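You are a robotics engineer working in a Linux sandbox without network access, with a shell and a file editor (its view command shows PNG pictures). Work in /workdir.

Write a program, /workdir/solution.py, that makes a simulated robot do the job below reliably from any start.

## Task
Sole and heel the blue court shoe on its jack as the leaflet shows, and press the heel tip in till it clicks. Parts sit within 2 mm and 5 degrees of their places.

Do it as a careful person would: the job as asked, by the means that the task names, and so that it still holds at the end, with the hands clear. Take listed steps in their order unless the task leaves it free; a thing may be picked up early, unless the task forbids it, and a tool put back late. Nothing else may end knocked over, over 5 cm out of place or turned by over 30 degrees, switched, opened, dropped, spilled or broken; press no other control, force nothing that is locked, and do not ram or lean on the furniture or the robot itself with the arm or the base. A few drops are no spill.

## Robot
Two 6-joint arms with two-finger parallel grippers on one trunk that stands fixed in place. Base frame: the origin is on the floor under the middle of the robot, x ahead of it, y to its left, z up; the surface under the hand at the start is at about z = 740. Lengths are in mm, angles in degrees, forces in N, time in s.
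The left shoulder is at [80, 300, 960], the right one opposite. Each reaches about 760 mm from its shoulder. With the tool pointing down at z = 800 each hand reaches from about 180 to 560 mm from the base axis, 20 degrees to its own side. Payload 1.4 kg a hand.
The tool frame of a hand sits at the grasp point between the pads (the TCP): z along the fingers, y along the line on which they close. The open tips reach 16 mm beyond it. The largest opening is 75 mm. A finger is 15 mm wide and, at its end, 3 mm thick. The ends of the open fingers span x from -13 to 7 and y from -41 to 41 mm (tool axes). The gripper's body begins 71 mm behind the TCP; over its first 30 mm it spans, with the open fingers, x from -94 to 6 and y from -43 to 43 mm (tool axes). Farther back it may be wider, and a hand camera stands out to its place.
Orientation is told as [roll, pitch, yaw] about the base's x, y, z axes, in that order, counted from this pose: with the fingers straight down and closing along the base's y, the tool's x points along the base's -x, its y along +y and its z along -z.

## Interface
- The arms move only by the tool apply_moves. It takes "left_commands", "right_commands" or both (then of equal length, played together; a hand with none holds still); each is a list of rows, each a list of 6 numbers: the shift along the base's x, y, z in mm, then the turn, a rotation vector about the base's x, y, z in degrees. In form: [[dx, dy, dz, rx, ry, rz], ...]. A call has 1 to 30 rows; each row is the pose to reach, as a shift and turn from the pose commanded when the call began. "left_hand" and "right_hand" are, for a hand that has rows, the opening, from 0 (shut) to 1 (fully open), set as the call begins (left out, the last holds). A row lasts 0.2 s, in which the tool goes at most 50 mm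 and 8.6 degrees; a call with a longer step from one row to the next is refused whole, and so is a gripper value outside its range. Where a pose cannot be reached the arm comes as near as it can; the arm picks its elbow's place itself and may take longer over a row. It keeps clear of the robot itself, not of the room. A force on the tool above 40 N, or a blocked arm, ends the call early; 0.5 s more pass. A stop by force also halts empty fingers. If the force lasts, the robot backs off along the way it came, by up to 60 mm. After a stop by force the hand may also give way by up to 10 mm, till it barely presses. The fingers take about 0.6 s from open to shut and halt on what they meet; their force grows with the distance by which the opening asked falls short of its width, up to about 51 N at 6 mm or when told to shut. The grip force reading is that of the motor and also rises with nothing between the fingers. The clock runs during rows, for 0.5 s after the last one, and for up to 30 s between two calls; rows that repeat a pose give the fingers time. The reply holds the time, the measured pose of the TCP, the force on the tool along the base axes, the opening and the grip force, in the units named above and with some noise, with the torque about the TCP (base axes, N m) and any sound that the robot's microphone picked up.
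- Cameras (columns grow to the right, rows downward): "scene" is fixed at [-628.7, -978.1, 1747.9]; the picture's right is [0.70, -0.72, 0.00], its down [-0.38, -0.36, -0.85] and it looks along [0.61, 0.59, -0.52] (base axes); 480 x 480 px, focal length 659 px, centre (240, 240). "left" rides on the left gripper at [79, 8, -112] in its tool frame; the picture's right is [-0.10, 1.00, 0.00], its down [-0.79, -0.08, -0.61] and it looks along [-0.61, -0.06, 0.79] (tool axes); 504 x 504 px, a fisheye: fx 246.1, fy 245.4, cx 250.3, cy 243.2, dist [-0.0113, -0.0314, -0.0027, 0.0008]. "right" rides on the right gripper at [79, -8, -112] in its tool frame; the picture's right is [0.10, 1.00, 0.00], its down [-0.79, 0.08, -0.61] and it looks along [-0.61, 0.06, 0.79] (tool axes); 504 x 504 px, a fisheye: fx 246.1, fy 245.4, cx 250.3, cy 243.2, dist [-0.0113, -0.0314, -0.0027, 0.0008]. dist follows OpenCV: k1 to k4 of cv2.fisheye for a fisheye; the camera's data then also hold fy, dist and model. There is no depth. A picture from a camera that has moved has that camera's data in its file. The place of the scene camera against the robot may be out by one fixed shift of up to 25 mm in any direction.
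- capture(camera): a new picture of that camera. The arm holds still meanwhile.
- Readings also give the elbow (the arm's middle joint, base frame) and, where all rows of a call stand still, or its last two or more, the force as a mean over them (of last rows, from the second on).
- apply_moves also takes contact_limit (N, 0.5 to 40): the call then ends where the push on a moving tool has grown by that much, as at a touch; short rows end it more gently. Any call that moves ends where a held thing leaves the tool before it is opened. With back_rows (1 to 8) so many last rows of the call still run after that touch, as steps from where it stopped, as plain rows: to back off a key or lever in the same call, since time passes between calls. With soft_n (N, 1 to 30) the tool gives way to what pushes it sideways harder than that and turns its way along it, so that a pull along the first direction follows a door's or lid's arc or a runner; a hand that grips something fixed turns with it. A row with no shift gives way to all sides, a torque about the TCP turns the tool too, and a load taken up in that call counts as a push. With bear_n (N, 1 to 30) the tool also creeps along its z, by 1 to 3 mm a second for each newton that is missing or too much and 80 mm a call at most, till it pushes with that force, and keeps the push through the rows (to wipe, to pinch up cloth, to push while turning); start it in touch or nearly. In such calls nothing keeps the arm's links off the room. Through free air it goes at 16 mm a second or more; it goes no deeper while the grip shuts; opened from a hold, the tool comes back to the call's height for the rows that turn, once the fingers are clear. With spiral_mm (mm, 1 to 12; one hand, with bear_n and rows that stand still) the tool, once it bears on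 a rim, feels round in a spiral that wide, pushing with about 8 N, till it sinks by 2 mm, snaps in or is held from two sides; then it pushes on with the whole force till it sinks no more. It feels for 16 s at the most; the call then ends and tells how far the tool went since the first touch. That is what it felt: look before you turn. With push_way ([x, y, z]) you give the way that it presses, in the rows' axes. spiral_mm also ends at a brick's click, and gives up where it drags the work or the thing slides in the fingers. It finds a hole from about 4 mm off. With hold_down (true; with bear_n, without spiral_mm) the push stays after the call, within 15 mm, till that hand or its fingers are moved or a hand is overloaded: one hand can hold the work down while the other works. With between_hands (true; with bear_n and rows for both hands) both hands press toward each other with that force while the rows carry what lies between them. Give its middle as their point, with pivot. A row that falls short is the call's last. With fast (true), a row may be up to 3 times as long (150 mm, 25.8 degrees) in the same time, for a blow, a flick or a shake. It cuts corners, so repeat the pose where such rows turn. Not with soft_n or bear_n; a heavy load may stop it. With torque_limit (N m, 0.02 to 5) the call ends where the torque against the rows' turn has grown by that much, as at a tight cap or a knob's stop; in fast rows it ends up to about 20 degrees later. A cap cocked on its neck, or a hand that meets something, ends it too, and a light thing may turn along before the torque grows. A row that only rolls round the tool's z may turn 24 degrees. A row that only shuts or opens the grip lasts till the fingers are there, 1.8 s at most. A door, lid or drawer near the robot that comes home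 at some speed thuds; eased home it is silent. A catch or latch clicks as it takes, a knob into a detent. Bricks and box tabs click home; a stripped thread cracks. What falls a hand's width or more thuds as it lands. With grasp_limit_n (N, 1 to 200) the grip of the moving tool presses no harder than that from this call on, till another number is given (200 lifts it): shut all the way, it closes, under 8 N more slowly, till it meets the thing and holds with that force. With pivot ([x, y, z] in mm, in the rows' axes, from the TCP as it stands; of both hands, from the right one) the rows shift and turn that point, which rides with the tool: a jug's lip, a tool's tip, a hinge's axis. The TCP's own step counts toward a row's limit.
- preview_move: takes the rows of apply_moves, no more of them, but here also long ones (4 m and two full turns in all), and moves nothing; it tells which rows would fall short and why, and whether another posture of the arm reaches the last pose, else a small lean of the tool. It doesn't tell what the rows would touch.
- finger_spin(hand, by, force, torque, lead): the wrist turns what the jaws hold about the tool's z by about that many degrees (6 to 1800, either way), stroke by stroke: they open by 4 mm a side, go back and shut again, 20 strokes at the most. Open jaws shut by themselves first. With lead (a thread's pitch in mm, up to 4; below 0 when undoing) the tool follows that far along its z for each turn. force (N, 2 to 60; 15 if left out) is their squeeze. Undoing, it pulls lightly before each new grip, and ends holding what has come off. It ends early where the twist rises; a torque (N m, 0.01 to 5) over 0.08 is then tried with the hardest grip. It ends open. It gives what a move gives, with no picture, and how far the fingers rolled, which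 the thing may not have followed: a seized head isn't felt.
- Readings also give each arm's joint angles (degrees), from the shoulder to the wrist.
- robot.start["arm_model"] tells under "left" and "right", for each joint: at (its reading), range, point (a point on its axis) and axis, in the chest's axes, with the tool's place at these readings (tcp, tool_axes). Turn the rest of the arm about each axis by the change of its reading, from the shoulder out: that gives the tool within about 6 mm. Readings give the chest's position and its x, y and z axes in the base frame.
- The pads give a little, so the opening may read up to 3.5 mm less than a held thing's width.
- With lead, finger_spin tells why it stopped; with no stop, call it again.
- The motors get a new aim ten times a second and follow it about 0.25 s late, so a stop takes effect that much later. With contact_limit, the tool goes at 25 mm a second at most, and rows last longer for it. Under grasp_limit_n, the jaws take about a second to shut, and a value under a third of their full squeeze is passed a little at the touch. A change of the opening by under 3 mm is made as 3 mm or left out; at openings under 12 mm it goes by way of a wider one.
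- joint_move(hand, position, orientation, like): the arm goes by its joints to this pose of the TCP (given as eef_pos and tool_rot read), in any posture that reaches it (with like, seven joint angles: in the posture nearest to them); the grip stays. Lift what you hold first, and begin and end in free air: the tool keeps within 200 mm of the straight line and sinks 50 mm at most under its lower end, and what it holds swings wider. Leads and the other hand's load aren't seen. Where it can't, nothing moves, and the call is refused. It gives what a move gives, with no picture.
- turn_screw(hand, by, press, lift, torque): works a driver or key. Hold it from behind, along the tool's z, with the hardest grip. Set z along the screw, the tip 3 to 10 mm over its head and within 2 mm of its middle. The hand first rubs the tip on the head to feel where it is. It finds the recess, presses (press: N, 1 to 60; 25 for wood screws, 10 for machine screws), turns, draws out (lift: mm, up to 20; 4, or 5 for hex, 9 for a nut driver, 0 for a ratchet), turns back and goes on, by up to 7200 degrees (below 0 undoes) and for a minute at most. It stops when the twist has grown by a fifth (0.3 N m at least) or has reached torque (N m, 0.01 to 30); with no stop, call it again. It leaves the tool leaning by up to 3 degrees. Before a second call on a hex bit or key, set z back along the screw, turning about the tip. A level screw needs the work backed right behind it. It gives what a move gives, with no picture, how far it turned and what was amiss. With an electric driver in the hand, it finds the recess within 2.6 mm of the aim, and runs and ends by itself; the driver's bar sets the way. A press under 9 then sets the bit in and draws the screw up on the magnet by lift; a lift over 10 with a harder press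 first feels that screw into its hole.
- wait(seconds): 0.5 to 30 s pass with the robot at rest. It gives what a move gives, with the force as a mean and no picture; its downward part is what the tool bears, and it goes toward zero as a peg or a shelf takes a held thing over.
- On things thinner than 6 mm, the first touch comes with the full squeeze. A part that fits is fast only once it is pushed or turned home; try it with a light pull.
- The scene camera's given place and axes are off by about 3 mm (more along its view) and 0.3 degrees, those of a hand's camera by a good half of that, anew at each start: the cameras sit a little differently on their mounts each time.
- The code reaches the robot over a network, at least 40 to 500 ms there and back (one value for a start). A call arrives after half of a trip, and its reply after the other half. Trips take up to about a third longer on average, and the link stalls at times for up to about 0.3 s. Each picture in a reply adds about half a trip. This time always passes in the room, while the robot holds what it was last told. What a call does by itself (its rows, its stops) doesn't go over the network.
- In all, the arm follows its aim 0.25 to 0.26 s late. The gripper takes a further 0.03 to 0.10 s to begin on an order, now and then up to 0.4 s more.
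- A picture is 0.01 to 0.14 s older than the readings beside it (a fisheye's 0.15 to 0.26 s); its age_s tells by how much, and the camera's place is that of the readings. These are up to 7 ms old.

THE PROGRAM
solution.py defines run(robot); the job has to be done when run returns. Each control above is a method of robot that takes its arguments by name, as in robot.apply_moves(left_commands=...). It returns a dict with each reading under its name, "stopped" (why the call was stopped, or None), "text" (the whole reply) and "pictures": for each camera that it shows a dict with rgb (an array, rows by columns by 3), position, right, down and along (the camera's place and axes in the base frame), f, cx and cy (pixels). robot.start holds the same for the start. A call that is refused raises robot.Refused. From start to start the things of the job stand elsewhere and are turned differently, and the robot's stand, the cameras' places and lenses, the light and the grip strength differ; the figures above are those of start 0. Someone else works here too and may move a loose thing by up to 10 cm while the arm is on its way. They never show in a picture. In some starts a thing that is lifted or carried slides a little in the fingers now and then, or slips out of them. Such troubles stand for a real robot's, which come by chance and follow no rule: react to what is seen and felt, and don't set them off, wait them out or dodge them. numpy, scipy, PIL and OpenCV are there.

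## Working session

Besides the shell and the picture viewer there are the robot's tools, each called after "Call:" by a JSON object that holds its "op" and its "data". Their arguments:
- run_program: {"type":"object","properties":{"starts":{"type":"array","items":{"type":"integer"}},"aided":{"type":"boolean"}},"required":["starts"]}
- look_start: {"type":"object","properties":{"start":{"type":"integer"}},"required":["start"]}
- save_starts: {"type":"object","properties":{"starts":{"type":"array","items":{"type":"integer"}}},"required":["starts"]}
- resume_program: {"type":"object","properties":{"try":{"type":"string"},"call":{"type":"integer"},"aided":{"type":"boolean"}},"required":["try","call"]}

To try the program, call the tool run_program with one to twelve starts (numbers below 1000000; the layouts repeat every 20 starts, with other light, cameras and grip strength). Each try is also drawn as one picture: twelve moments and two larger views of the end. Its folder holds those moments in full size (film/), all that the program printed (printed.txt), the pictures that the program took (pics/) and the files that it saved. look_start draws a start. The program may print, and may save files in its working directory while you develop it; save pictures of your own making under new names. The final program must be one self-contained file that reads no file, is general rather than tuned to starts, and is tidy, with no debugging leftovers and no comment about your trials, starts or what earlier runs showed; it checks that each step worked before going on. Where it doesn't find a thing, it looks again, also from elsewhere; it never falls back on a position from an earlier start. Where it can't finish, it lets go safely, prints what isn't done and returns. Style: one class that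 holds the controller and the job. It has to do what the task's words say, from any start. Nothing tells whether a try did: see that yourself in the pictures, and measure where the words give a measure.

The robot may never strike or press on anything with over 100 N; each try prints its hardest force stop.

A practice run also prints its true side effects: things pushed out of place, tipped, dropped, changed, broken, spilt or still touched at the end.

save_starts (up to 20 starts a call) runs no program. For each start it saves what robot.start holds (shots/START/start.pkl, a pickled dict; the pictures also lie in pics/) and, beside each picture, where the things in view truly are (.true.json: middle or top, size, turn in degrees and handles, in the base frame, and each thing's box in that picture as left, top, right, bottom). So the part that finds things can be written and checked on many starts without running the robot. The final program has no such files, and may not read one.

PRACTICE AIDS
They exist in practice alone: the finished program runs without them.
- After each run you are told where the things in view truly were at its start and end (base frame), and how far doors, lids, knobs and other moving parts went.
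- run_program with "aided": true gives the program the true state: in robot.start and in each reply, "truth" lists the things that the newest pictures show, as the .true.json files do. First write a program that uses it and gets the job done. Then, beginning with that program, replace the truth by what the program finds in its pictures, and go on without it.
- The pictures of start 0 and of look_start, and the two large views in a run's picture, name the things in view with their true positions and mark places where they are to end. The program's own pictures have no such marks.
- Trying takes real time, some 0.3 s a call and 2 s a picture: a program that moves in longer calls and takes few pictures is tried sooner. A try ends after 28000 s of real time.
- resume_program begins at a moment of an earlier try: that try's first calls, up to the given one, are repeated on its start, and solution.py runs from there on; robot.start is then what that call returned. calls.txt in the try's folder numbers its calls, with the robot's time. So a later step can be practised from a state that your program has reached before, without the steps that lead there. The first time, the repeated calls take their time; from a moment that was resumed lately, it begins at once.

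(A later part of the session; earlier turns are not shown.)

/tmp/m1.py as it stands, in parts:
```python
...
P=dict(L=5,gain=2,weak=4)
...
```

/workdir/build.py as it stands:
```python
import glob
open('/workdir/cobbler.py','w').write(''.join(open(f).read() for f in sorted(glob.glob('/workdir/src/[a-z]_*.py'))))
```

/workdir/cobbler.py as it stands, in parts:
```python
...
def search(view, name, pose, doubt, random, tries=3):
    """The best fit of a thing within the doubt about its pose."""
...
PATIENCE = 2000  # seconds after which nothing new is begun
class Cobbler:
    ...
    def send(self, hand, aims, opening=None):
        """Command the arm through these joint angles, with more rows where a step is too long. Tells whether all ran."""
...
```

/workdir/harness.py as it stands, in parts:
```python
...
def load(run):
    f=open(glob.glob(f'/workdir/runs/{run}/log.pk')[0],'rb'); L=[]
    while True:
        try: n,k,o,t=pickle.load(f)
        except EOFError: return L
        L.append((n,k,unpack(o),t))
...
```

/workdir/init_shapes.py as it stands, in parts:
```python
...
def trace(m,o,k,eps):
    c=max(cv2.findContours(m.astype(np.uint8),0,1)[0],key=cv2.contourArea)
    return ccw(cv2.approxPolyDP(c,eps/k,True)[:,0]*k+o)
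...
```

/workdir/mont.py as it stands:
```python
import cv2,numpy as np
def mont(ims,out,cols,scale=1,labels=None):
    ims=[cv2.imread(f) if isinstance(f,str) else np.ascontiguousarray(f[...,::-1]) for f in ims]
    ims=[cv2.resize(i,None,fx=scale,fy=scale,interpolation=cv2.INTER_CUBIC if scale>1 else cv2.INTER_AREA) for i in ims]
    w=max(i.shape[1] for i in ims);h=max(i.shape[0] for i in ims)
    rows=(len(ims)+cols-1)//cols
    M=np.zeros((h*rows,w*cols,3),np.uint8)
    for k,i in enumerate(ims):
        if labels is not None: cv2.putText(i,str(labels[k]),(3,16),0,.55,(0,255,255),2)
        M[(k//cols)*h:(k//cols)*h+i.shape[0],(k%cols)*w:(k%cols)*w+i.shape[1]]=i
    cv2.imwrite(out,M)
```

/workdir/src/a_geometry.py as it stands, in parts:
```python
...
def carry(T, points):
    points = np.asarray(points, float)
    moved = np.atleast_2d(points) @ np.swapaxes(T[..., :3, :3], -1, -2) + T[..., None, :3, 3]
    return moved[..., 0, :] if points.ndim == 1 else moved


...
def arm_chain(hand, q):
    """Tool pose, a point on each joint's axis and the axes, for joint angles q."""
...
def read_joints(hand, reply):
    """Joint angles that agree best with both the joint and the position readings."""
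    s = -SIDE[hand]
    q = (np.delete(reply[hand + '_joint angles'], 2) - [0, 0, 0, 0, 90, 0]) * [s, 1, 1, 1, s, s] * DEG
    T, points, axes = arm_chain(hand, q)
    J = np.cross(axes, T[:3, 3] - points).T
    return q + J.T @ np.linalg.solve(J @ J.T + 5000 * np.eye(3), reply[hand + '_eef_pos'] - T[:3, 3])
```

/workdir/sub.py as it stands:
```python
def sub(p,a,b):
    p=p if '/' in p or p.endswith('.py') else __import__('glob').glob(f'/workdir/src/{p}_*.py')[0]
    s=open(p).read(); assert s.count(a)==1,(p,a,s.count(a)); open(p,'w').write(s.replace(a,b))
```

```bash
cd /workdir; cat exp_press.py | head -50; cat > /tmp/p1.py <<'EOF'
import sys; sys.path.insert(0,'/workdir')
from replay import *
import re
for run in sorted(os.listdir('runs')):
    if not os.path.exists(f'runs/{run}/trace.txt') or run[:3]<'018': continue
    T=open(f'runs/{run}/trace.txt').read().split('\n'); ps=[(int(l.split()[0]),l.split()[2]) for l in T if ' PRESS ' in l]
    if not ps or run in('021_start76','021_start77'): continue
    f=open(f'runs/{run}/log.pk','rb'); L=[]
    while True:
        try: e=pickle.load(f); e[2].pop('pictures',0); L.append(e)
        except EOFError: break
    for n,h in ps:
        last=[e for e in L[:n+1] if h+'_eef_pos' in e[2]][-1][2]; q=read_joints(h,last); A,P,_=arm_chain(h,q); r=carry(A,13*Z)-P[3]
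        s='%s %s lean %.0f lever %.0f/%.0f:'%(run[:3]+run[-3:],h[0],np.degrees(np.arccos(-A[2,2])),np.hypot(*r[:2]),-r[2])
        for e in L[n+1:n+8]:
            o=e[2]
            if e[0]!='apply_moves' or h+'_hand' in e[1]: break
            m=o.get(h+'_mean force',o[h+'_wrist_force']); s+=' %d:%.0f/%.0f'%(len(e[1][h+'_commands']),m[2],np.hypot(*m[:2]))+('B'+re.search(r'row (\d+)',o['stopped']+o['text']).group(1) if o['stopped'] else '')+('*' if 'snap' in o['text'] else '')
        print(s)
EOF
python3 /tmp/p1.py
```

```text
import sys; sys.path.insert(0,'/workdir')
from tracing import *
def stand(c,hand,lean,x=-5):
    top=frame([x,0,FACES['tip'][1]])
    poses=np.array([top@turn(Z,a)@pointing(lean,.5) for a in range(-60,61,5)])
    q=arm_joints(hand,c.pose('tip')@poses); k=np.abs(q[:,4]).argmin(); push=poses[k]
    c.say('STAND lean',lean,'q',f(q[k]/DEG,0))
    c.travel(hand,frame(30*Z)@c.pose('tip')@push,0)
    for lift in (12,4):
        c.look(hand); c.glide(hand,frame(lift*Z)@c.pose('tip')@push)
    c.slide(hand,frame(-3*Z)@c.pose('tip')@push,3)
def bear(c,hand,n,way,rows=15,**k):
    r=c.robot.apply_moves(**{hand+'_commands':[[0]*6]*rows},bear_n=n,push_way=list(map(float,way)),**k)
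    c.note(r); c.say('BEAR',n,f(way,2),k,f(c.pose(hand)[:3,3]),'F',f(r[hand+'_wrist_force'],0),'q',f(c.q[hand]/DEG),r['stopped'],r['clock']); c.say(r['text'])
    return r

def push(c,hand,phi,forces):
    q=c.q[hand]; T,points,axes=arm_chain(hand,q); tip=carry(T,16*Z)
    out=unit((tip-points[4])*[1,1,0]); give=np.cross(axes,tip-points)@(-Z+np.tan(phi*DEG)*out)/STIFFNESS
    for force in forces:
        ok=c.send(hand,[q+give*force]*3)
        c.say('push',force,f(c.pose(hand)[:3,3]),'F',f(c.reply[hand+'_wrist_force'],0),'dq',f((q+give*force-c.q[hand])/DEG),c.reply['stopped'])
        if not ok or 'snap' in c.reply['text']: break
    c.send(hand,np.linspace(c.aim[hand],c.q[hand],5)[1:])
def run(robot):
    c=resumed(robot,'015_start4',624); c.cur='tip'
    def job():
        hand='left'
        c.expect('tip',frame(6*Z),[.3,.3,1],[1,1,5],'shoe')
        stand(c,hand,36)
        push(c,hand,15,range(6,35,3))
        c.back_off(hand,30*Z); c.loosen('tip',[.3,.3,3],1.5)
        c.look('left'); c.look('right')
        for phi in (20,25,30):
            stand(c,hand,36)
            push(c,hand,phi,range(10,35,4))
            c.back_off(hand,30*Z)
            c.look('left')
    guarded(c,job)
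018t43 r lean 18 lever 36/255: 3:5/1 3:11/0 3:14/2 3:2/1B2* 4:2/1
018t44 l lean 38 lever 118/228: 3:5/1 4:10/3 3:14/2B3* 4:1/1
018t45 r lean 16 lever 19/257: 3:7/2 3:11/1 3:16/0 3:17/1* 4:-1/3
018t48 r lean 29 lever 78/245: 3:5/1 3:11/2 3:14/0 3:18/2* 4:4/2
018t54 l lean 16 lever 27/256: 3:3/4 3:10/0 3:13/1 3:17/1* 4:1/3
018t55 l lean 25 lever 65/249: 3:6/1 3:12/1 3:16/1 3:19/1* 4:2/1
018t58 r lean 48 lever 151/206: 3:5/2 4:10/1 3:14/1B3 7:17/1B7* 4:2/3
019t61 r lean 16 lever 26/256: 3:12/1 3:14/0 3:16/1* 4:-1/7
019t62 l lean 27 lever 76/246: 3:10/1 3:14/1 3:17/0* 4:3/3
019t66 l lean 40 lever 123/225: 3:12/0 3:13/1B3 6:18/1B6* 4:3/1
019t69 l lean 32 lever 132/203: 3:11/2 3:15/3* 4:-0/1
019t70 r lean 22 lever 50/253: 3:11/0 3:14/0 3:17/0* 4:-1/0
019t71 r lean 58 lever 152/194: 3:14/4 3:14/3* 4:0/2
019t72 l lean 31 lever 72/247: 4:9/1 3:14/0 3:18/1 3:20/1 3:24/1 3:27/1 4:4/1
019t72 r lean 39 lever 112/230: 3:11/0 3:14/1 3:17/1* 4:3/2
019t73 r lean 32 lever 87/241: 3:10/1 3:15/1 3:17/1* 4:0/3
019t76 l lean 37 lever 104/234: 3:12/1 3:14/1 3:17/1* 4:2/2
019t79 r lean 16 lever 29/256: 3:10/1 3:14/1 3:17/1* 4:-1/3
021t60 l lean 40 lever 113/229: 3:11/1 3:15/1 3:16/1* 4:-0/0
021t61 r lean 16 lever 27/256: 3:12/1 3:14/0* 4:1/3
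021t62 l lean 31 lever 90/241: 3:13/2 3:15/2 3:17/0* 4:3/2
021t63 r lean 17 lever 26/256: 3:12/1 3:16/1 3:17/1* 4:2/4
021t66 l lean 40 lever 123/225: 3:11/0 3:15/1B3 6:18/2B6* 4:3/1
021t67 r lean 34 lever 99/237: 3:10/0 3:14/1 3:18/1* 4:-0/5
021t68 l lean 49 lever 120/218: 3:12/2 3:16/3 3:19/3* 4:0/4
021t72 l lean 42 lever 102/232: 4:10/1 3:14/1 3:17/1 3:20/1 3:24/2 3:27/1 4:3/2
021t72 l lean 16 lever 21/257: 3:10/3 3:13/2 3:18/2* 4:3/2
021t75 l lean 21 lever 48/253: 3:10/2 3:15/1 3:18/1* 4:-2/5
021t79 r lean 16 lever 32/255: 3:9/2 3:14/1 3:16/1* 4:-1/5
```

```bash
cd /workdir; ls runs/022_start98/pics | grep png | sed 's/_.*//' | sort -n | tail -3; awk '{printf "%s:%s%s ", $1, int($2), substr($4,1,1)}' runs/022_start98/calls.txt | tr ' ' '\n' | tail -135 | tr '\n' ' '; python3 - <<'EOF'
import glob,cv2,numpy as np,os
fs=sorted(glob.glob('/workdir/runs/022_start98/pics/*.png'),key=lambda f:int(os.path.basename(f).split('_')[0]))[-48:]
ims=[]
for f in fs:
    im=cv2.imread(f)[60:330,115:385][::-1,::-1]; im=cv2.resize((255*(im/255.)**.7).astype(np.uint8),(200,200)); cv2.putText(im,os.path.basename(f)[:-4],(2,14),0,.5,(0,255,255),1); ims.append(im)
cv2.imwrite('/workdir/v/a.png',np.vstack([np.hstack(ims[i:i+8]) for i in range(0,48,8)]))
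EOF
```

```text
1006
1012
1013
819:1479a 820:1481a 821:1482c 822:1488a 823:1488c 824:1488c 825:1494c 826:1495c 827:1501a 828:1502j 829:1505a 830:1506c 831:1509a 832:1509c 833:1512a 834:1514a 835:1515a 836:1517a 837:1517c 838:1522a 839:1522c 840:1525a 841:1525c 842:1527a 843:1530a 844:1530c 845:1533a 846:1533c 847:1535a 848:1537a 849:1537c 850:1544a 851:1546a 852:1547j 853:1551a 854:1555a 855:1555c 856:1558a 857:1558c 858:1560a 859:1561c 860:1569a 861:1569c 862:1576a 863:1576c 864:1581a 865:1581c 866:1587c 867:1595a 868:1595c 869:1598a 870:1598c 871:1600a 872:1603a 873:1603c 874:1606a 875:1608a 876:1611a 877:1613a 878:1616a 879:1619a 880:1621a 881:1621c 882:1623a 883:1625a 884:1626c 885:1634a 886:1634c 887:1638a 888:1638c 889:1645a 890:1645c 891:1645c 892:1650c 893:1651c 894:1657a 895:1659a 896:1660c 897:1664a 898:1664c 899:1665c 900:1668a 901:1668c 902:1669c 903:1671a 904:1673a 905:1673c 906:1674c 907:1677a 908:1677c 909:1678c 910:1680a 911:1682a 912:1684a 913:1684c 914:1685c 915:1691a 916:1697a 917:1697c 918:1700a 919:1705a 920:1705c 921:1706c 922:1707a 923:1707c 924:1708c 925:1711a 926:1714a 927:1716a 928:1719a 929:1721a 930:1724a 931:1727a 932:1729a 933:1732a 934:1734a 935:1734c 936:1735c 937:1738a 938:1738c 939:1739c 940:1741a 941:1742a 942:1742c 943:1743c 944:1745a 945:1747a 946:1748a 947:1750a 948:1752a 949:1752c 950:1753c 951:1754j 952:1758a 953:1762a 
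```

View /workdir/v/a.png

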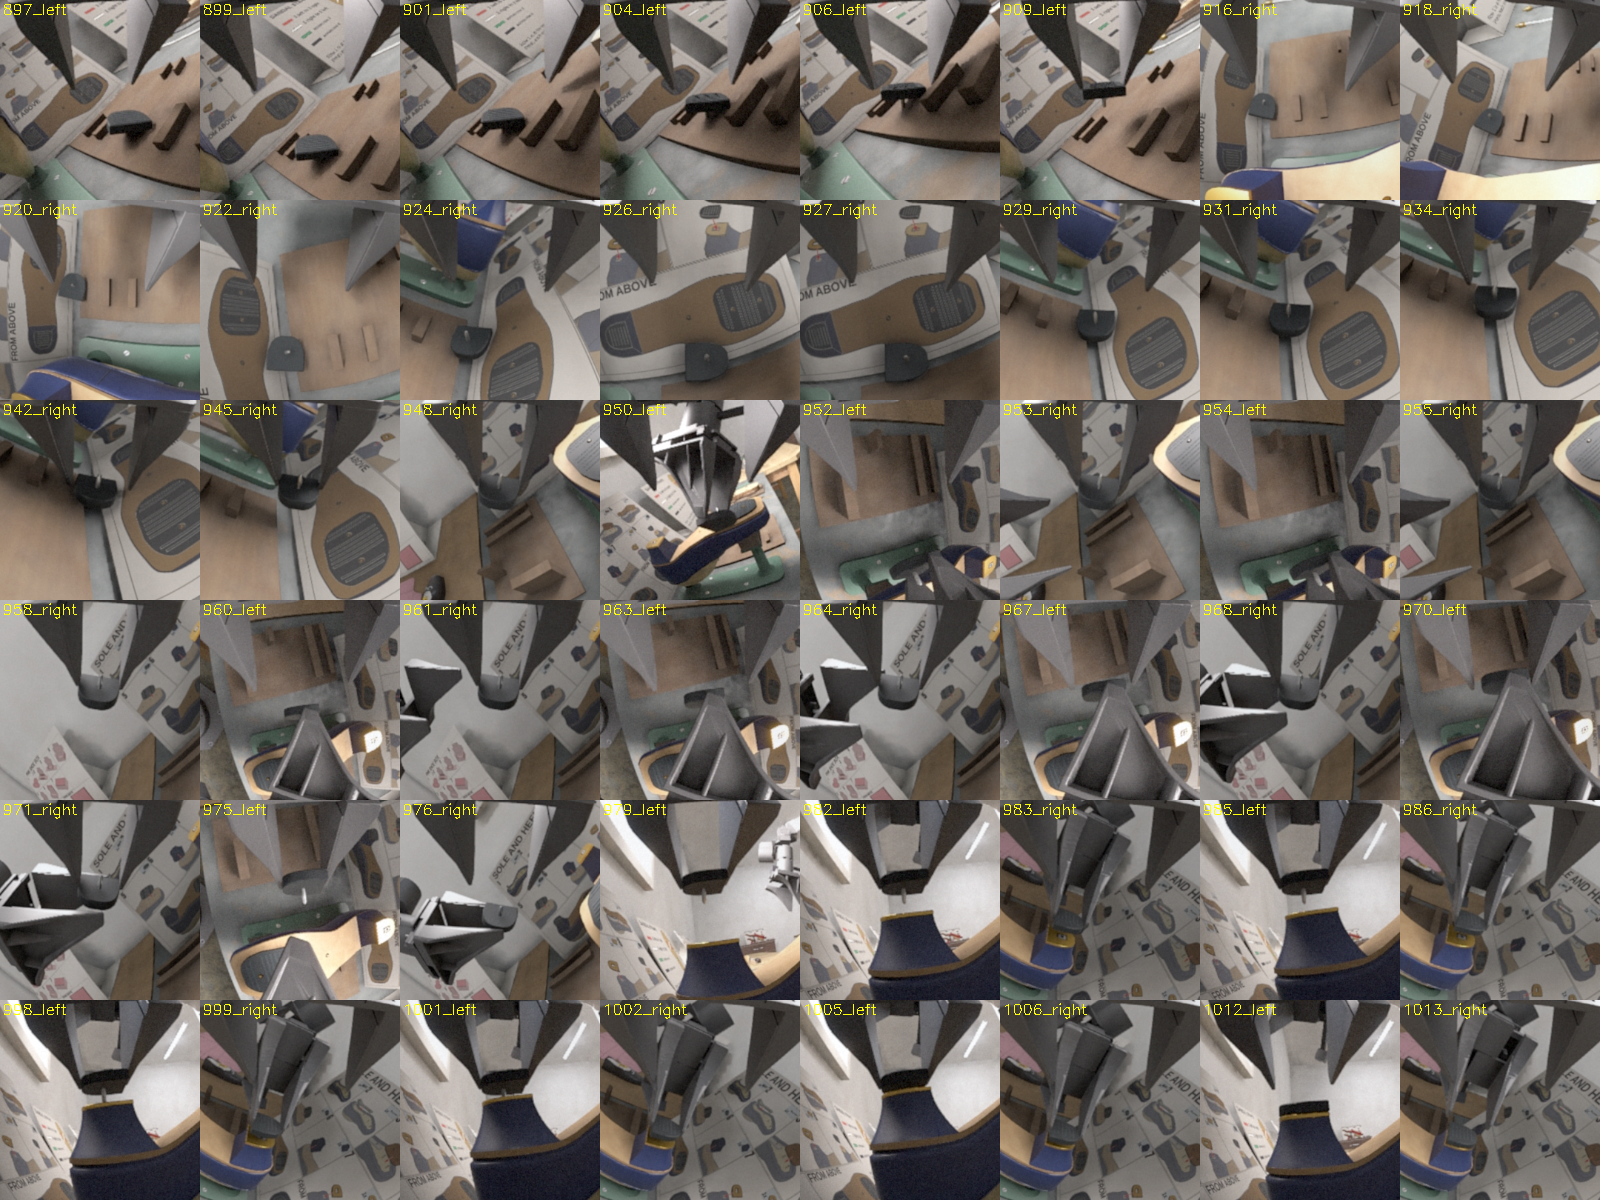

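```bash
cd /workdir; cat > /tmp/ed2.py <<'EOF'
import sys; sys.path.insert(0,'/workdir')
from sub import sub
sub('e_e','''            if self.clicked or not self.send(hand, [q + give * force] * 3):
                break
''','''            if not self.clicked:
                self.send(hand, [q + give * force] * 3)
''')
sub('e_e','''        sure, self.attempts, self.detours = name in self.homes and name != 'tip', [], []
        for _ in range(20):
            if self.reply['clock'] > PATIENCE:
                break
''','''        sure, mishaps, self.attempts, self.detours = name in self.homes and name != 'tip', 0, [], []
        while mishaps < 14 and (self.reply['clock'] < PATIENCE or sure):
''')
sub('e_e','''                sure = False
        return False
''','''                sure, mishaps = False, mishaps + 1
        return False
''')
EOF
python3 /tmp/ed2.py; python3 build.py; python3 - <<'EOF'
import os,re
for run in sorted(os.listdir('runs')):
    p=f'runs/{run}/trace.txt'
    if not os.path.exists(p) or run[:3]<'016': continue
    L=open(p).read().split('\n')
    sh={0:(425,-29),8:(425,-29),1:(375,-29),5:(375,-29),10:(375,-29),19:(375,-29),2:(475,71),3:(425,-79),4:(525,71),6:(525,71),7:(475,-29),9:(425,121),14:(425,121),11:(475,21),12:(375,21),13:(425,21),16:(425,21),17:(425,21),15:(475,121),18:(525,-29)}[int(run.split('start')[1])%20]
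    for i,l in enumerate(L):
        if 'has left the fingers' in l:
            pre=[x for x in L[:i] if re.search(r' (FIT|PICK|THREAD|SET_DOWN|PRESS|ADVANCE)',x)][-1]
            t=[re.search(r'T \[(\S+) (\S+) (\S+)\] (t\d+)',x) for x in L[i:i+60]]; t=[m for m in t if m]
            nxt=[x for x in L[i+1:] if re.search('MISHAP|MOUNT|END',x)][:1]
            print(run,l[:42],'|',pre[:22],'|',t and (round(float(t[0][1])-sh[0]),round(float(t[0][2])-sh[1]),t[0][3],t[0][4]),nxt[0][:45])
EOF
```

```text
018_start43 140 MISHAP the sole has left the fingers | 139 FIT sole shoe | (-40, 126, '782.0', 't0') 215 MOUNT tread clock 316.8 real 1093
018_start44 256 MISHAP the heel has left the fingers | 245 PICK heel left way | (-9, -126, '764.0', 't0') 319 MOUNT plate clock 554.8 real 1688
018_start45 255 MISHAP the heel has left the fingers | 244 PICK heel right wa | (52, -202, '764.0', 't0') 321 MOUNT plate clock 500.6 real 1655
018_start56 152 MISHAP the sole has left the fingers | 151 FIT sole shoe | (-6, 106, '782.0', 't0') 220 MOUNT tread clock 302.4 real 1072
019_start67 99 MISHAP the shank has left the fingers | 98 FIT shank shoe | (25, 223, '781.0', 't2') 175 MOUNT cork clock 330.7 real 631
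021_start72 227 MISHAP the heel has left the fingers | 216 PICK heel right wa | (70, -189, '764.0', 't0') 253 MISHAP the heel has left the fingers
021_start72 253 MISHAP the heel has left the fingers | 242 PICK heel right wa | (54, -194, '764.0', 't0') 309 MOUNT plate clock 550.5 real 1156
```

```bash
cd /workdir; ls; wc -l src/* cobbler.py; cat src/e_e_job*
```

```text
__pycache__
ba2.py
build.py
cam.py
cobbler.py
core.py
dev.py
devmoves.py
devplan.py
devplan2.py
devstate.py
devview.py
ds13.py
ds17.py
exp_arm.py
exp_press.py
explore_lib.py
fake.py
fingerfit.py
harness.py
idtest.py
init_shapes.py
k17.py
kfit.py
kin.py
mkconf.py
mkdet.py
model0.pkl
model1.pkl
mont.py
offfit.py
old_class.py
pics
reest.py
refit.py
replay.py
runs
sfm.py
shapes.py
shots
show.py
solution.py
src
start0
sub.py
svtest.py
tables.py
tr.sh
tracing.py
v
wrapper.py
      0 src/__pycache__
    150 src/a_geometry.py
     69 src/b_a_tables.py
    136 src/b_b_shapes.py
    317 src/c_vision.py
     82 src/d_a_space.py
     50 src/d_b_grips.py
    248 src/e_a_state.py
    239 src/e_b_motion.py
    139 src/e_c_find.py
    106 src/e_d_plan.py
    276 src/e_e_job.py
   1812 cobbler.py
   3624 total

    # ------------------------------------------------------------ picking up and putting down

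    def close_on(self, name, hand, grip, width, way):
        """Bring the fingers round a part from this side, guided by the hand's camera, and shut them."""
        def goal(back=0):
            return frame(way * back) @ self.pose(name) @ grip

        def miss():
            now, wanted = (carry(T, 13 * Z) for T in (inverse(self.pose(name)) @ self.pose(hand), grip))
            off = now - wanted - Z * (arch(now[0]) - arch(wanted[0])) * (name in BENT)
            return np.abs(off / [2, 2, GRIPS[name][1]]).max()

        self.glide(hand, goal(25), way)
        self.inspect(name)
        self.set_fingers(hand, width + 11)
        self.glide(hand, goal(10), way)
        self.inspect(name)
        for _ in range(3):
            self.settle(hand, goal, miss, way)
            self.inspect(name)
            if miss() < 1.4:
                break
        if miss() > 2.2:
            raise RuntimeError('the fingers do not get round the %s' % name)
        self.set_fingers(hand, 0)
        if abs(self.opening[hand] + 1.5 - width) > 5:
            self.set_fingers(hand, width + 11)
            raise RuntimeError('the fingers missed the %s' % name)

    def pick(self, name, hand, grip, width):
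        """Take a part from where it lies, or from the other hand, and check that it came along."""
        giver, T = self.holder_of.get(name), self.pose(name) @ grip
        way = -T[:3, 2] if giver else rise(T)
        self.attempts.append((hand, T))
        self.travel(hand, frame(way * 45) @ T, 75)
        self.inspect(name)
        if np.linalg.norm(rotation_vector(inverse(T) @ self.pose(name) @ grip)) > 12:
            raise RuntimeError('the %s lies otherwise than it seemed' % name)
        try:
            self.close_on(name, hand, grip, width, way)
        except RuntimeError:
            self.back_off(hand, way * 45)
            raise
        self.hand_over(name, hand)
        self.width = self.opening[hand]
        self.loosen(name, [1.5, 1.5, .5], [1.5, 1.5, 3])
        self.expect(name, inverse(grip), [99, .7, 99], [99, 99, 3], hand)
        if giver:
            self.set_fingers(giver, self.opening[giver] + 12)
            self.back_off(giver, -50 * self.pose(giver)[:3, 2])
        else:
            self.back_off(hand, way * 35)
        self.inspect(name)

    def fetch(self, name):
        hand, k = self.choose_pick(name)
        grip, width = HOLDS[name].poses[k], HOLDS[name].widths[k]
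        floor, _ = self.finger_gaps(name, self.pose(name), Record(poses=grip, widths=width))
        self.park(OTHER[hand])
        self.pick(name, hand, frame(self.pose(name)[2, :3] * max(0, -floor - .3)) @ grip, width)

    def release(self, name):
        hand = self.holder_of[name]
        self.hand_over(name, None)
        self.set_fingers(hand, self.opening[hand] + 11)
        self.loosen(name, [1, 1, 4], 2.5)
        self.back_off(hand, 35 * Z)

    def set_down(self, name, pose):
        hand = self.holder_of[name]
        self.travel(hand, frame(40 * Z) @ pose @ inverse(self.poses[name]))
        for lift in (20, 7):
            self.inspect(name)
            self.glide(hand, frame(lift * Z) @ pose @ inverse(self.poses[name]))
        self.slide(hand, frame(-3 * Z) @ pose @ inverse(self.poses[name]), 3)
        self.release(name)
        self.inspect(name)
        self.rest_level(name)

    def pass_on(self, name):
        """Take the held part a step further: to the shoe, else to a stop, else to the other hand."""
        hand, grips, targets = self.holder_of[name], HOLDS[name], self.targets(name)
        held = Record(poses=inverse(self.poses[name])[None], widths=np.array([self.width + 1.5]))
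        costs = self.onward(hand, name, held, targets, 2)[:, 0]
        self.park(OTHER[hand])
        if np.isfinite(costs.min()):
            target = targets[costs.argmin()]
            self.detours.append(target.base)
            return self.fit(name, target.base, target.seat) if target.base else self.set_down(name, target.pose)
        later = self.onward(OTHER[hand], name, grips, targets).min(0)
        cost, pose, k = self.meeting(name, hand, held.poses[0], held.widths[0], later)
        if np.isinf(cost):
            return self.put_aside(name)
        self.travel(hand, pose @ held.poses[0])
        self.inspect(name)
        return self.pick(name, OTHER[hand], grips.poses[k], grips.widths[k])

    def put_aside(self, name):
        """Lay a held part on a free spot of the board or the bench, whichever way up it is held."""
        hand, draw, n = self.holder_of[name], self.random.uniform, 4000
        T = turn(Z, draw(-90, 90, n)) @ turn(Y, draw(-50, 20, n)) @ DOWN
        points = carry(T @ self.poses[name], MESH[name].points[::9])
        spots = carry(self.pose('shoe'), np.c_[draw(-170, -20, n), draw(160, 290, n) * SIDE[hand], np.zeros(n)]) * [1, 1, 0]
        T[:, :3, 3] = spots - points.mean(1) * [1, 1, 0] + np.outer(TABLE + 22 - points[..., 2].min(1), Z)
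        q = arm_joints(hand, T)
        i = np.flatnonzero(self.room(hand, q) > 4)[:600]
        self.travel(hand, frame(25 * Z) @ T[i[(self.clearance(hand, q[i]) - tilt(T[i] @ self.poses[name]) / 30).argmax()]])
        self.back_off(hand, -Z * self.distance(carry(self.pose(name), MESH[name].points), BOXES).min())
        self.release(name)
        raise RuntimeError('the %s had to be laid aside' % name)

    # ------------------------------------------------------------ fitting

    def offsets(self, name, base='shoe', seat=np.eye(4)):
        """Where a part's guide points lie against their places."""
        points = guide_points(name)
        return carry(inverse(self.pose(base)) @ self.pose(name), points) - carry(seat, points)

    def in_place(self, name):
        off, angle = self.offsets(name), np.linalg.norm(rotation_vector(inverse(self.pose('shoe')) @ self.pose(name)))
        return np.linalg.norm(off[:, :2], axis=1).max() < 1.7 and -2.5 < off[:, 2].max() < 1.9 and angle < 4

    def overhang(self, name):
        """How far the fingertips stand out under the part that they hold."""
        tips = carry(inverse(self.poses[name]), finger_points(self.width))
        return FACES[name][0] - (tips[:, 2] - arch(tips[:, 0])).min()

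    def thread(self, name, lift, goal, offsets):
        """Line a held part up just above the post, pins or hole that it meets at this lift, and lower it on."""
        def miss():
            off = offsets() - hover
            return max(np.linalg.norm(off[:, :2], axis=1).max() / .6, abs(off[:, 2].mean()) / 1.6)

        hand = self.holder_of[name]
        for attempt in range(5):
            hover = carry(turn(Z, 120 * attempt), [.8 * (attempt > 1), 0, lift + 2.5])
            for _ in range(3):
                self.settle(hand, lambda: goal(hover), miss)
                self.inspect(name)
                if miss() < 1.4:
                    break
            if miss() > 4:
                break
            for depth in (8, 15):
                if (name, depth) == ('tip', 15):
                    self.push(hand, (5, 10))
                else:
                    self.slide(hand, goal(hover - depth * Z), 2.5)
                self.loosen(name, .3, 1)
                self.inspect(name)
                if offsets()[:, 2].max() < max(lift - min(3, lift / 3), self.overhang(name) + 1):
                    return
            self.back_off(hand, 9 * Z)
            self.inspect(name)
        raise RuntimeError('the %s does not go on' % name)

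    def fit(self, name, base, seat):
        """Thread the held part on the shoe (or the tip into its holder) and let go of it on its seat."""
        def goal(shift):
            return self.pose(base) @ frame(shift) @ seat @ inverse(self.poses[name])

        def offsets():
            return self.offsets(name, base, seat)

        hand, lifts = self.holder_of[name], GUIDES[name][1]
        self.attempts.append((hand, goal(0 * Z)))
        self.travel(hand, goal((lifts[0] + 25) * Z))
        if self.look(hand, name):
            self.glide(hand, goal((lifts[0] + 14) * Z))
        self.watch(name, base, [goal(0 * Z), goal(max(45, lifts[0] + 25) * Z)])
        self.inspect(name)
        for lift in lifts:
            self.slide(hand, goal((lift + 7) * Z))
            self.inspect(name)
            self.thread(name, lift, goal, offsets)
        if (name, base) == ('tip', 'shoe'):
            self.press(hand)
        else:
            for depth in (2, 5, 10):
                self.slide(hand, goal(-depth * Z), 4)
                self.inspect(name)
                if offsets()[:, 2].max() < max(2.5, self.overhang(name) + 3.5):
                    break
            if base == 'holder' and offsets()[:, 2].max() > 5:
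                raise RuntimeError('the tip does not sit in its holder')
        self.release(name)
        self.expect(name, seat, [1, 1, 2], [2, 2, 5], base)
        self.inspect(name)
        if base == 'shoe' and not self.in_place(name):
            raise RuntimeError('the %s does not seem to sit right' % name)

    def push(self, hand, forces):
        """Push down with each of these forces in turn, or till it clicks; a leaning hand pushes a little forward, too."""
        q = self.q[hand]
        T, points, axes = arm_chain(hand, q)
        reach = carry(T, 13 * Z) - points
        way = -Z + unit(reach[4] * [1, 1, 0]) * np.clip(np.linalg.norm(reach[4, :2]) / 230 - .3, 0, .22)
        give = np.cross(axes, reach) @ way / STIFFNESS
        if arm_gap(arm_balls(hand, q + give * forces[-1], hand_balls(hand)), self.arm(OTHER[hand])) < 25:
            self.park(OTHER[hand])
        for force in forces:
            if not self.clicked:
                self.send(hand, [q + give * force] * 3)

    def press(self, hand):
        """Press the held tip home and ease off again."""
        self.push(hand, (12, 16, 20, 24, 28, 32))
        self.send(hand, np.linspace(self.aim[hand], self.q[hand], 5)[1:])
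        self.loosen('tip', 1, 4)
        if not self.clicked:
            raise RuntimeError('the tip has not clicked')

    # ------------------------------------------------------------ the job

    def retreat(self):
        """Lift any hand that is close to something."""
        for hand in SIDE:
            if self.free_space(*self.arm(hand)) < 15:
                self.back_off(hand, 45 * Z)

    def advance(self, name):
        """Do what a part needs next. Tells whether it needed nothing more."""
        if name in self.holder_of:
            self.pass_on(name)
        elif self.in_place(name) and (self.clicked or name != 'tip'):
            return True
        elif self.clicked:
            raise RuntimeError('the tip has clicked but is not seen in its place')
        else:
            self.fetch(name)
        return False

    def mount(self, name):
        """Get a part to its place, starting afresh after each mishap. Tells whether it is there."""
        sure, mishaps, self.attempts, self.detours = name in self.homes and name != 'tip', 0, [], []
        while mishaps < 14 and (self.reply['clock'] < PATIENCE or sure):
            try:
                if not sure:
                    self.retreat()
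                    if name in self.holder_of:
                        self.find_in_hand(name)
                    elif not self.find(name):
                        print('The %s is nowhere to be seen.' % name)
                        return False
                sure = True
                if self.advance(name):
                    self.expect(name, np.eye(4), .5, .5, 'shoe')
                    self.done.append(name)
                    return True
            except (RuntimeError, self.robot.Refused) as mishap:
                print('Trying again: %s.' % mishap)
                sure, mishaps = False, mishaps + 1
        return False

    def clear_hands(self):
        """Lay down what is still held and take both hands away from the work."""
        for step in [self.retreat] + [partial(self.put_aside, name) for name in self.holder_of] + [partial(self.park, hand) for hand in SIDE] * 2:
            try:
                step()
            except (RuntimeError, self.robot.Refused) as mishap:
                print('While clearing away: %s.' % mishap)

    def work(self):
        try:
            self.survey()
            all(self.mount(name) for name in PARTS)
        except (RuntimeError, self.robot.Refused) as mishap:
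            print('Stopping: %s.' % mishap)
        self.clear_hands()
        left = [name for name in PARTS if name not in self.done]
        print('Not done: %s.' % ', '.join(left) if left else 'The shoe is soled and heeled, and the tip has clicked home.')


def run(robot):
    Cobbler(robot).work()wc: src/__pycache__: Is a directory
```

```bash
cd /workdir; grep -n PATIENCE -r src/*.py; cat src/e_a_state.py
```

```text
src/e_a_state.py:27:PATIENCE = 2000  # seconds after which nothing new is begun
src/e_e_job.py:237:        while mishaps < 14 and (self.reply['clock'] < PATIENCE or sure):


# ---------------------------------------------------------------- the controller and the job

ARM_ERRORS = np.array([  # what the readings do not show, as mean and spread; six numbers to a row
    [np.zeros(6), np.array([2, 2, 2, 2, 2, 2]) * DEG],  # the joints' zero points
    [np.array([0, .05, .07, .3, 1, 0]) * DEG, np.array([0, .05, .07, .3, .5, .3]) * DEG],  # their give under load
    [np.array([-.15, 0, 0, 0, 0, 0]) * DEG, np.array([.08, .05, .05, .05, .05, .05]) * DEG],  # their play
    [np.zeros(6), np.array([.07, .05, .06, .1, .12, .12]) * DEG],  # what changes from move to move
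    [np.zeros(6), spread(4, .5)],  # the shoulder's place
    [np.zeros(6), spread(1.5, .2)]])  # the camera's seat
HOMES = {  # where to look first, against the shoe: middle and reach, and whether the thing lies about square
    'sole': ((-95, 140, -62), (80, 70), True), 'shank': ((-65, 210, -64), (80, 70), True),
    'cork': ((-160, -105, -85), (60, 60), True), 'tread': ((-30, -105, -85), (60, 60), True),
    'plate': ((-95, -195, -85), (60, 60), True), 'holder': ((-170, -195, -88), (60, 60), True),
    'heel': ((-80, -200, -84), (170, 130), False), 'tip': ((-80, -200, -92), (170, 130), False)}
SUPPORTS = {  # heights of a part's origin when it lies level on its stand, the board or the bench
    'shank': (760,), 'sole': (757.5,), 'cork': (718.3, 708.6, 700.6), 'tread': (712.1, 702.1, 694.1), 'heel': (741.5, 733.5),
    'plate': (719.7, 709.7, 701.7), 'tip': (722.2,), 'holder': (722.2,)}
STANDS = {  # where the middle of each stand lies from those of the things on it
    'board': {'cork': (68, -40, 0), 'tread': (-62, -39, 0), 'plate': (1, 48, 0), 'holder': (78, 48, 0)},
    'rest': {'sole': (0, 24, 0), 'shank': (-40, -55, 0)}}
BOARD_SPOTS = ((-3, 40, 0), (74, -44, 0))
FRICTION = np.array([.15, 1, .45, .2, .25, .3]) * DEG  # how far a joint's aim must lead it to start it
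DRAG = np.array([.15, .65, .45, .2, .25, .3]) * DEG  # and how far it stops short
STIFFNESS = np.array([80, 80, 80, 10, 10, 10]) * 1000  # N mm for each radian that a joint trails its aim
PATIENCE = 2000  # seconds after which nothing new is begun


class Cobbler:
    """Keeps a joint estimate of the arms' errors and the things' poses, and does the job with it."""

    def __init__(self, robot):
        self.robot, self.reply = robot, robot.start
        self.random = np.random.default_rng(0)
        self.q = {hand: read_joints(hand, robot.start) for hand in SIDE}
        self.aim = dict(self.q)
        self.lag, self.bias = ({hand: np.zeros(6) for hand in SIDE} for _ in range(2))
        self.trust, self.adrift = dict.fromkeys(SIDE, 0), set(SIDE)
        self.opening = dict.fromkeys(SIDE, 75.)
        self.fixtures = {'bench': frame([450, 0, TABLE]), 'anything': frame([430, 0, 900]), 'trunk': np.eye(4),
                         'leaflet': frame([490, 0, TABLE]) @ turn(Y, 31)}
        self.poses, self.holder_of, self.homes = {}, {}, {}
        self.views, self.attempts, self.detours, self.done = [], [], [], []
        self.lens, self.width, self.clicked = prepare(robot.start['pictures']['left']), 0, False
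        self.slots = {'left': np.arange(36), 'right': np.arange(36, 72)}
        self.slots.update({name: 72 + 6 * i + np.arange(6) for i, name in enumerate(MESH)})
        self.state, spreads = (np.r_[np.tile(ARM_ERRORS[:, k].ravel(), 2), np.zeros(6 * len(MESH))] for k in (0, 1))
        self.doubt = np.diag(spreads ** 2)

    # ------------------------------------------------------------ the estimate

    def errors(self, hand, q):
        """How far the joints lie from these readings, the loads on them and the shoulder's true pose."""
        zero, give, play, wobble, stand, _ = self.state[self.slots[hand]].reshape(6, 6)
        load, shoulder = gravity_torques(*arm_chain(hand, q)), frame([60, 300 * SIDE[hand], 960])
        return zero + give * load + play * self.lag[hand] + wobble, load, shoulder @ screw(stand) @ inverse(shoulder)

    def tool(self, hand):
        """The true tool pose, and how its twist in the base frame depends on the state."""
        error, load, base = self.errors(hand, self.q[hand])
        T, points, axes = arm_chain(hand, self.q[hand] + error)
        joints, slope = joint_twists(points, axes), np.zeros((6, len(self.state)))
        slope[:, self.slots[hand][:30]] = np.c_[joints, joints * load, joints * self.lag[hand], joints, adjoint(frame(points[0]))]
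        return base @ T, slope

    def eye(self, hand):
        T, slope = self.tool(hand)
        seat = self.slots[hand][30:]
        T = T @ CAMERA[hand] @ screw(self.state[seat])
        slope[:, seat] = adjoint(T)
        return T, slope

    def locate(self, name):
        if name in SIDE:
            return self.tool(name)
        T, slope = self.tool(self.holder_of[name]) if name in self.holder_of else (np.eye(4), np.zeros((6, len(self.state))))
        T = T @ self.poses[name]
        slope[:, self.slots[name]] = adjoint(T)
        return T, slope

    def pose(self, name):
        return self.locate(name)[0]

    def middle(self, name):
        return carry(self.pose(name), MESH[name].middle)

    def relation(self, origin, name):
        """A thing's pose in a frame (given with its slope), and the slope of its own twist."""
        T, slope = self.locate(name)
        return inverse(origin[0]) @ T, adjoint(inverse(T)) @ (slope - origin[1])

    def absorb(self, relation, pose, curvature, pull=np.zeros(6)):
        """Kalman update with a measurement of a relative pose."""
        total = np.zeros(len(self.state))
        for _ in range(3):
            T, slope = relation()
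            gain = self.doubt @ slope.T @ np.linalg.inv(np.eye(6) + curvature @ slope @ self.doubt @ slope.T)
            step = gain @ (pull + curvature @ (twist_of(inverse(T) @ pose) + slope @ total)) - total
            total += step
            self.state[:72] += step[:72]
            for name in self.poses:
                self.poses[name] = self.poses[name] @ screw(step[self.slots[name]])
        self.doubt -= gain @ curvature @ slope @ self.doubt
        self.doubt = (self.doubt + self.doubt.T) / 2

    def loosen(self, name, shift, degrees):
        """Allow for a thing having moved by about so much along and about its own axes."""
        self.doubt[np.ix_(self.slots[name], self.slots[name])] += doubt_about(name, np.eye(4), shift, degrees)

    def put(self, name, pose, doubt):
        i = self.slots[name]
        self.poses[name] = pose
        self.holder_of.pop(name, None)
        self.doubt[i] = self.doubt[:, i] = 0
        self.doubt[np.ix_(i, i)] = doubt

    def hand_over(self, name, hand):
        """From now on the thing rides with this hand, or (None) with the bench."""
        origin = self.tool(hand) if hand else (np.eye(4), 0)
        self.poses[name], slope = self.relation(origin, name)
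        self.holder_of.pop(name, None)
        if hand:
            self.holder_of[name] = hand
        change = np.eye(len(self.state))
        change[self.slots[name]] = slope
        self.doubt = change @ self.doubt @ change.T

    def expect(self, name, pose, shift, degrees, origin=None):
        """Take in that a thing lies about so, in the base frame or in that of another thing."""
        self.absorb(lambda: self.relation(self.locate(origin) if origin else (np.eye(4), 0), name), pose,
                    np.linalg.inv(doubt_about(name, pose, shift, degrees)))

    def note(self, reply):
        """Take in the readings after a move."""
        self.reply = reply
        self.clicked |= 'tip' in self.holder_of and any(sound in str(reply.get('heard')) for sound in ('snap', 'click'))
        for hand in SIDE:
            q, wobble = read_joints(hand, reply), self.slots[hand][18:24]
            way = np.abs(q - self.q[hand]).max()
            kept = np.exp(-way / .3) * (.8 if way > .06 * DEG else 1)
            self.q[hand], self.opening[hand] = q, reply[hand + '_opening']
            self.lag[hand] = np.tanh(2 * (self.aim[hand] - q) / FRICTION)
            self.state[wobble] *= kept
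            self.doubt[wobble] *= kept
            self.doubt[:, wobble] *= kept
            self.doubt[wobble, wobble] += (1 - kept ** 2) * ARM_ERRORS[3, 1] ** 2
        for name in self.holder_of:
            self.loosen(name, .08, .15)

    # ------------------------------------------------------------ seeing

    def stage(self, view, hand, tool=None):
        """Tell a view where its camera is (or would be, at that tool pose) and what may stand in its way."""
        tools = {h: tool if h == hand and tool is not None else self.pose(h) for h in SIDE}
        view.pose = tools[hand] @ CAMERA[hand] @ screw(self.state[self.slots[hand][30:]])
        to_eye = inverse(view.pose)
        view.solids = {name: carry(to_eye @ self.pose(name), MESH[name].triangles) for name in self.poses}
        view.solids.update({h: carry(to_eye @ tools[h], finger_mesh(self.opening[h]).triangles) for h in SIDE})
        if 'shoe' in self.poses:
            corners = carry(to_eye @ self.fixtures['leaflet'], [(0, -215, 0), (0, 215, 0), (0, 215, 310), (0, -215, 310)])
            view.solids['leaflet'] = corners[[(0, 1, 2), (0, 2, 3)], :]
        centres, radii = arm_balls(OTHER[hand], self.true_joints(OTHER[hand]), hand_balls(OTHER[hand]))
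        view.balls = np.c_[carry(to_eye, centres), radii]

    def observe(self, view, hand, name, loose=False):
        """Fit a thing where it is expected in a new picture, or near there if it is loose. A poor fit is not used."""
        T, slope = self.relation(self.eye(hand), name)
        pose, floor = view.pose @ T, doubt_about(name, np.eye(4), .12, 25 / size_of(name))
        depth = carry(T, MESH[name].middle) @ T[:3, :3] * .5 / size_of(name)
        floor[:3, :3] += np.outer(depth, depth)
        doubt = slope @ self.doubt @ slope.T + floor
        fit = search(view, name, pose, doubt, self.random, 2)
        gain, per_degree, per_mm = (.26, 0, 0) if self.holder_of.get(name) == OTHER[hand] else (.09, .012, .022)
        for shift, degrees in ((1, 2), (3, 7)):
            if loose and fit.points > 12 and fit.quality + gain < .97:
                again = search(view, name, pose, doubt + doubt_about(name, np.eye(4), shift, degrees), self.random, 2)
                jump = inverse(pose) @ again.pose
                nearer = (carry(jump, MESH[name].middle) - MESH[name].middle) @ unit(depth)
                better = fit.quality + gain + min(.25, per_degree * np.linalg.norm(rotation_vector(jump)) + per_mm * abs(nearer))
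                if again.quality > max(.55, better) and again.points > .7 * fit.points:
                    fit = again
                    self.loosen(name, shift, degrees)
        fit.good = fit.points > 12 and fit.quality > .5
        if fit.good:
            self.trust_fit(view, hand, name, fit, floor)
        return fit

    def trust_fit(self, view, hand, name, fit, floor):
        soften = np.linalg.inv(np.eye(6) + fit.curvature @ floor)
        self.absorb(lambda: self.relation(self.eye(hand), name), inverse(view.pose) @ fit.pose, soften @ fit.curvature, soften @ fit.pull)
        self.stage(view, hand)

    def observe_fingers(self, view, hand):
        """Learn how the camera sits from where it shows its own fingers."""
        self.stage(view, hand)
        T, slope = self.relation(self.eye(hand), hand)
        fit = refine([view], hand, finger_mesh(self.opening[hand]), view.pose @ T, slope @ self.doubt @ slope.T, (4, 3, 2, 1.5, 1))
        if fit.quality > .5:
            self.trust_fit(view, hand, hand, fit, np.diag(spread(.25, .2) ** 2))

    def judge(self, views, name, pose):
        """Fit a guess to the pictures. It is marked down if it sinks into something or sits in an unlikely way."""
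        fit = weigh(views, name, pose)
        points = carry(fit.pose, MESH[name].points)
        body = np.r_[[carry(fit.pose, core_of(name))], points[MESH[name].kind != PLAIN]]
        gaps = {other: box_distance(other, self.pose(other), body) for other in self.poses if other != name}
        sunk = -min([points[:, 2].min() - TABLE] + [gap.min() + 2 for gap in gaps.values()])
        fit.score -= .02 * max(0, sunk - 3) + .3 * any(gap[0] < -.9 for other, gap in gaps.items() if other in PARTS)
        if name in self.holder_of:
            fit.score -= .06 * (np.linalg.norm(rotation_vector(inverse(self.pose(name)) @ fit.pose)) > 60)
        elif name != 'shoe':
            perched = points[:, 2].min() > SEAT_HEIGHT - 20 and np.linalg.norm(self.pose('shoe')[:3, 3] - fit.pose[:3, 3]) > 15
            fit.score -= .08 * perched + .04 * (np.linalg.norm(stance_turns(name, fit.pose), axis=1).min() > 10 * DEG)
        fit.rank = (fit.score - .35) * fit.points ** .4
        return fit

    def identify(self, name, spots, square=False, hints=()):
        """The best fit of a thing near one of these spots, each given with the pictures that show it best."""
        guesses = [(score - .02 * k - .04 * j, pose, views[:4]) for j, (spot, views) in enumerate(spots) for k, (score, pose) in
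                   enumerate(anneal(views[:3], name, spot, trial_turns(name, square, self.random), self.random)[:6])]
        guesses = sorted(guesses, key=lambda guess: -guess[0])[:4 if square else 10]
        fits = [self.judge(views, name, pose) for _, pose, views in guesses] + [self.judge(spots[0][1], name, T) for T in hints]
        for kind, count in (('laid', 3), ('shaken', 1)) if square else (('laid', 10), ('shaken', 4), ('turned', 1), ('shaken', 1)):
            fits.sort(key=lambda fit: -fit.rank)
            for k, fit in enumerate(fits[:count]):
                tried = [self.judge(fit.views, name, T) for T in variants(name, fit.pose, kind, self.random)]
                fits[k] = max([fit] + tried, key=lambda fit: fit.rank)
        return max(fits, key=lambda fit: fit.rank, default=None)

    def detect(self, views, name, middle, reach, square=False, blanks=()):
        """The best fit of a thing anywhere round this middle, on the bench or on the shoe, but not at the blanks."""
        for view, other in product(views, set(self.poses) - set(self.holder_of)):
            view.solids[other] = carry(inverse(view.pose) @ self.poses[other], MESH[other].triangles)
        x, y = (np.arange(-r, r + 1, 3.) for r in reach)
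        grid = middle + np.stack(np.broadcast_arrays(x[:, None], y, 0), -1)
        if 'shoe' in self.poses:
            along, across, _ = carry(inverse(self.pose('shoe')), grid.reshape(-1, 3)).T.reshape(3, len(x), -1)
            over = (np.abs(across) < 42) & (np.abs(along + 92) < 122)
            grid[over, 2] = SEAT_HEIGHT + 16 + arch(along[over])
        free = grid[..., 0] > 0
        for other in set(self.poses) - {name, 'shoe', *self.done}:
            free &= box_distance(other, self.pose(other), grid) > 5
        spots = [spot for spot in blobs(views, name, grid, free) if all(np.linalg.norm(spot[0] - blank) > 25 for blank in blanks)]
        return self.identify(name, spots[:4], square)

    def true_joints(self, hand):
        return arm_joints(hand, self.pose(hand))
```

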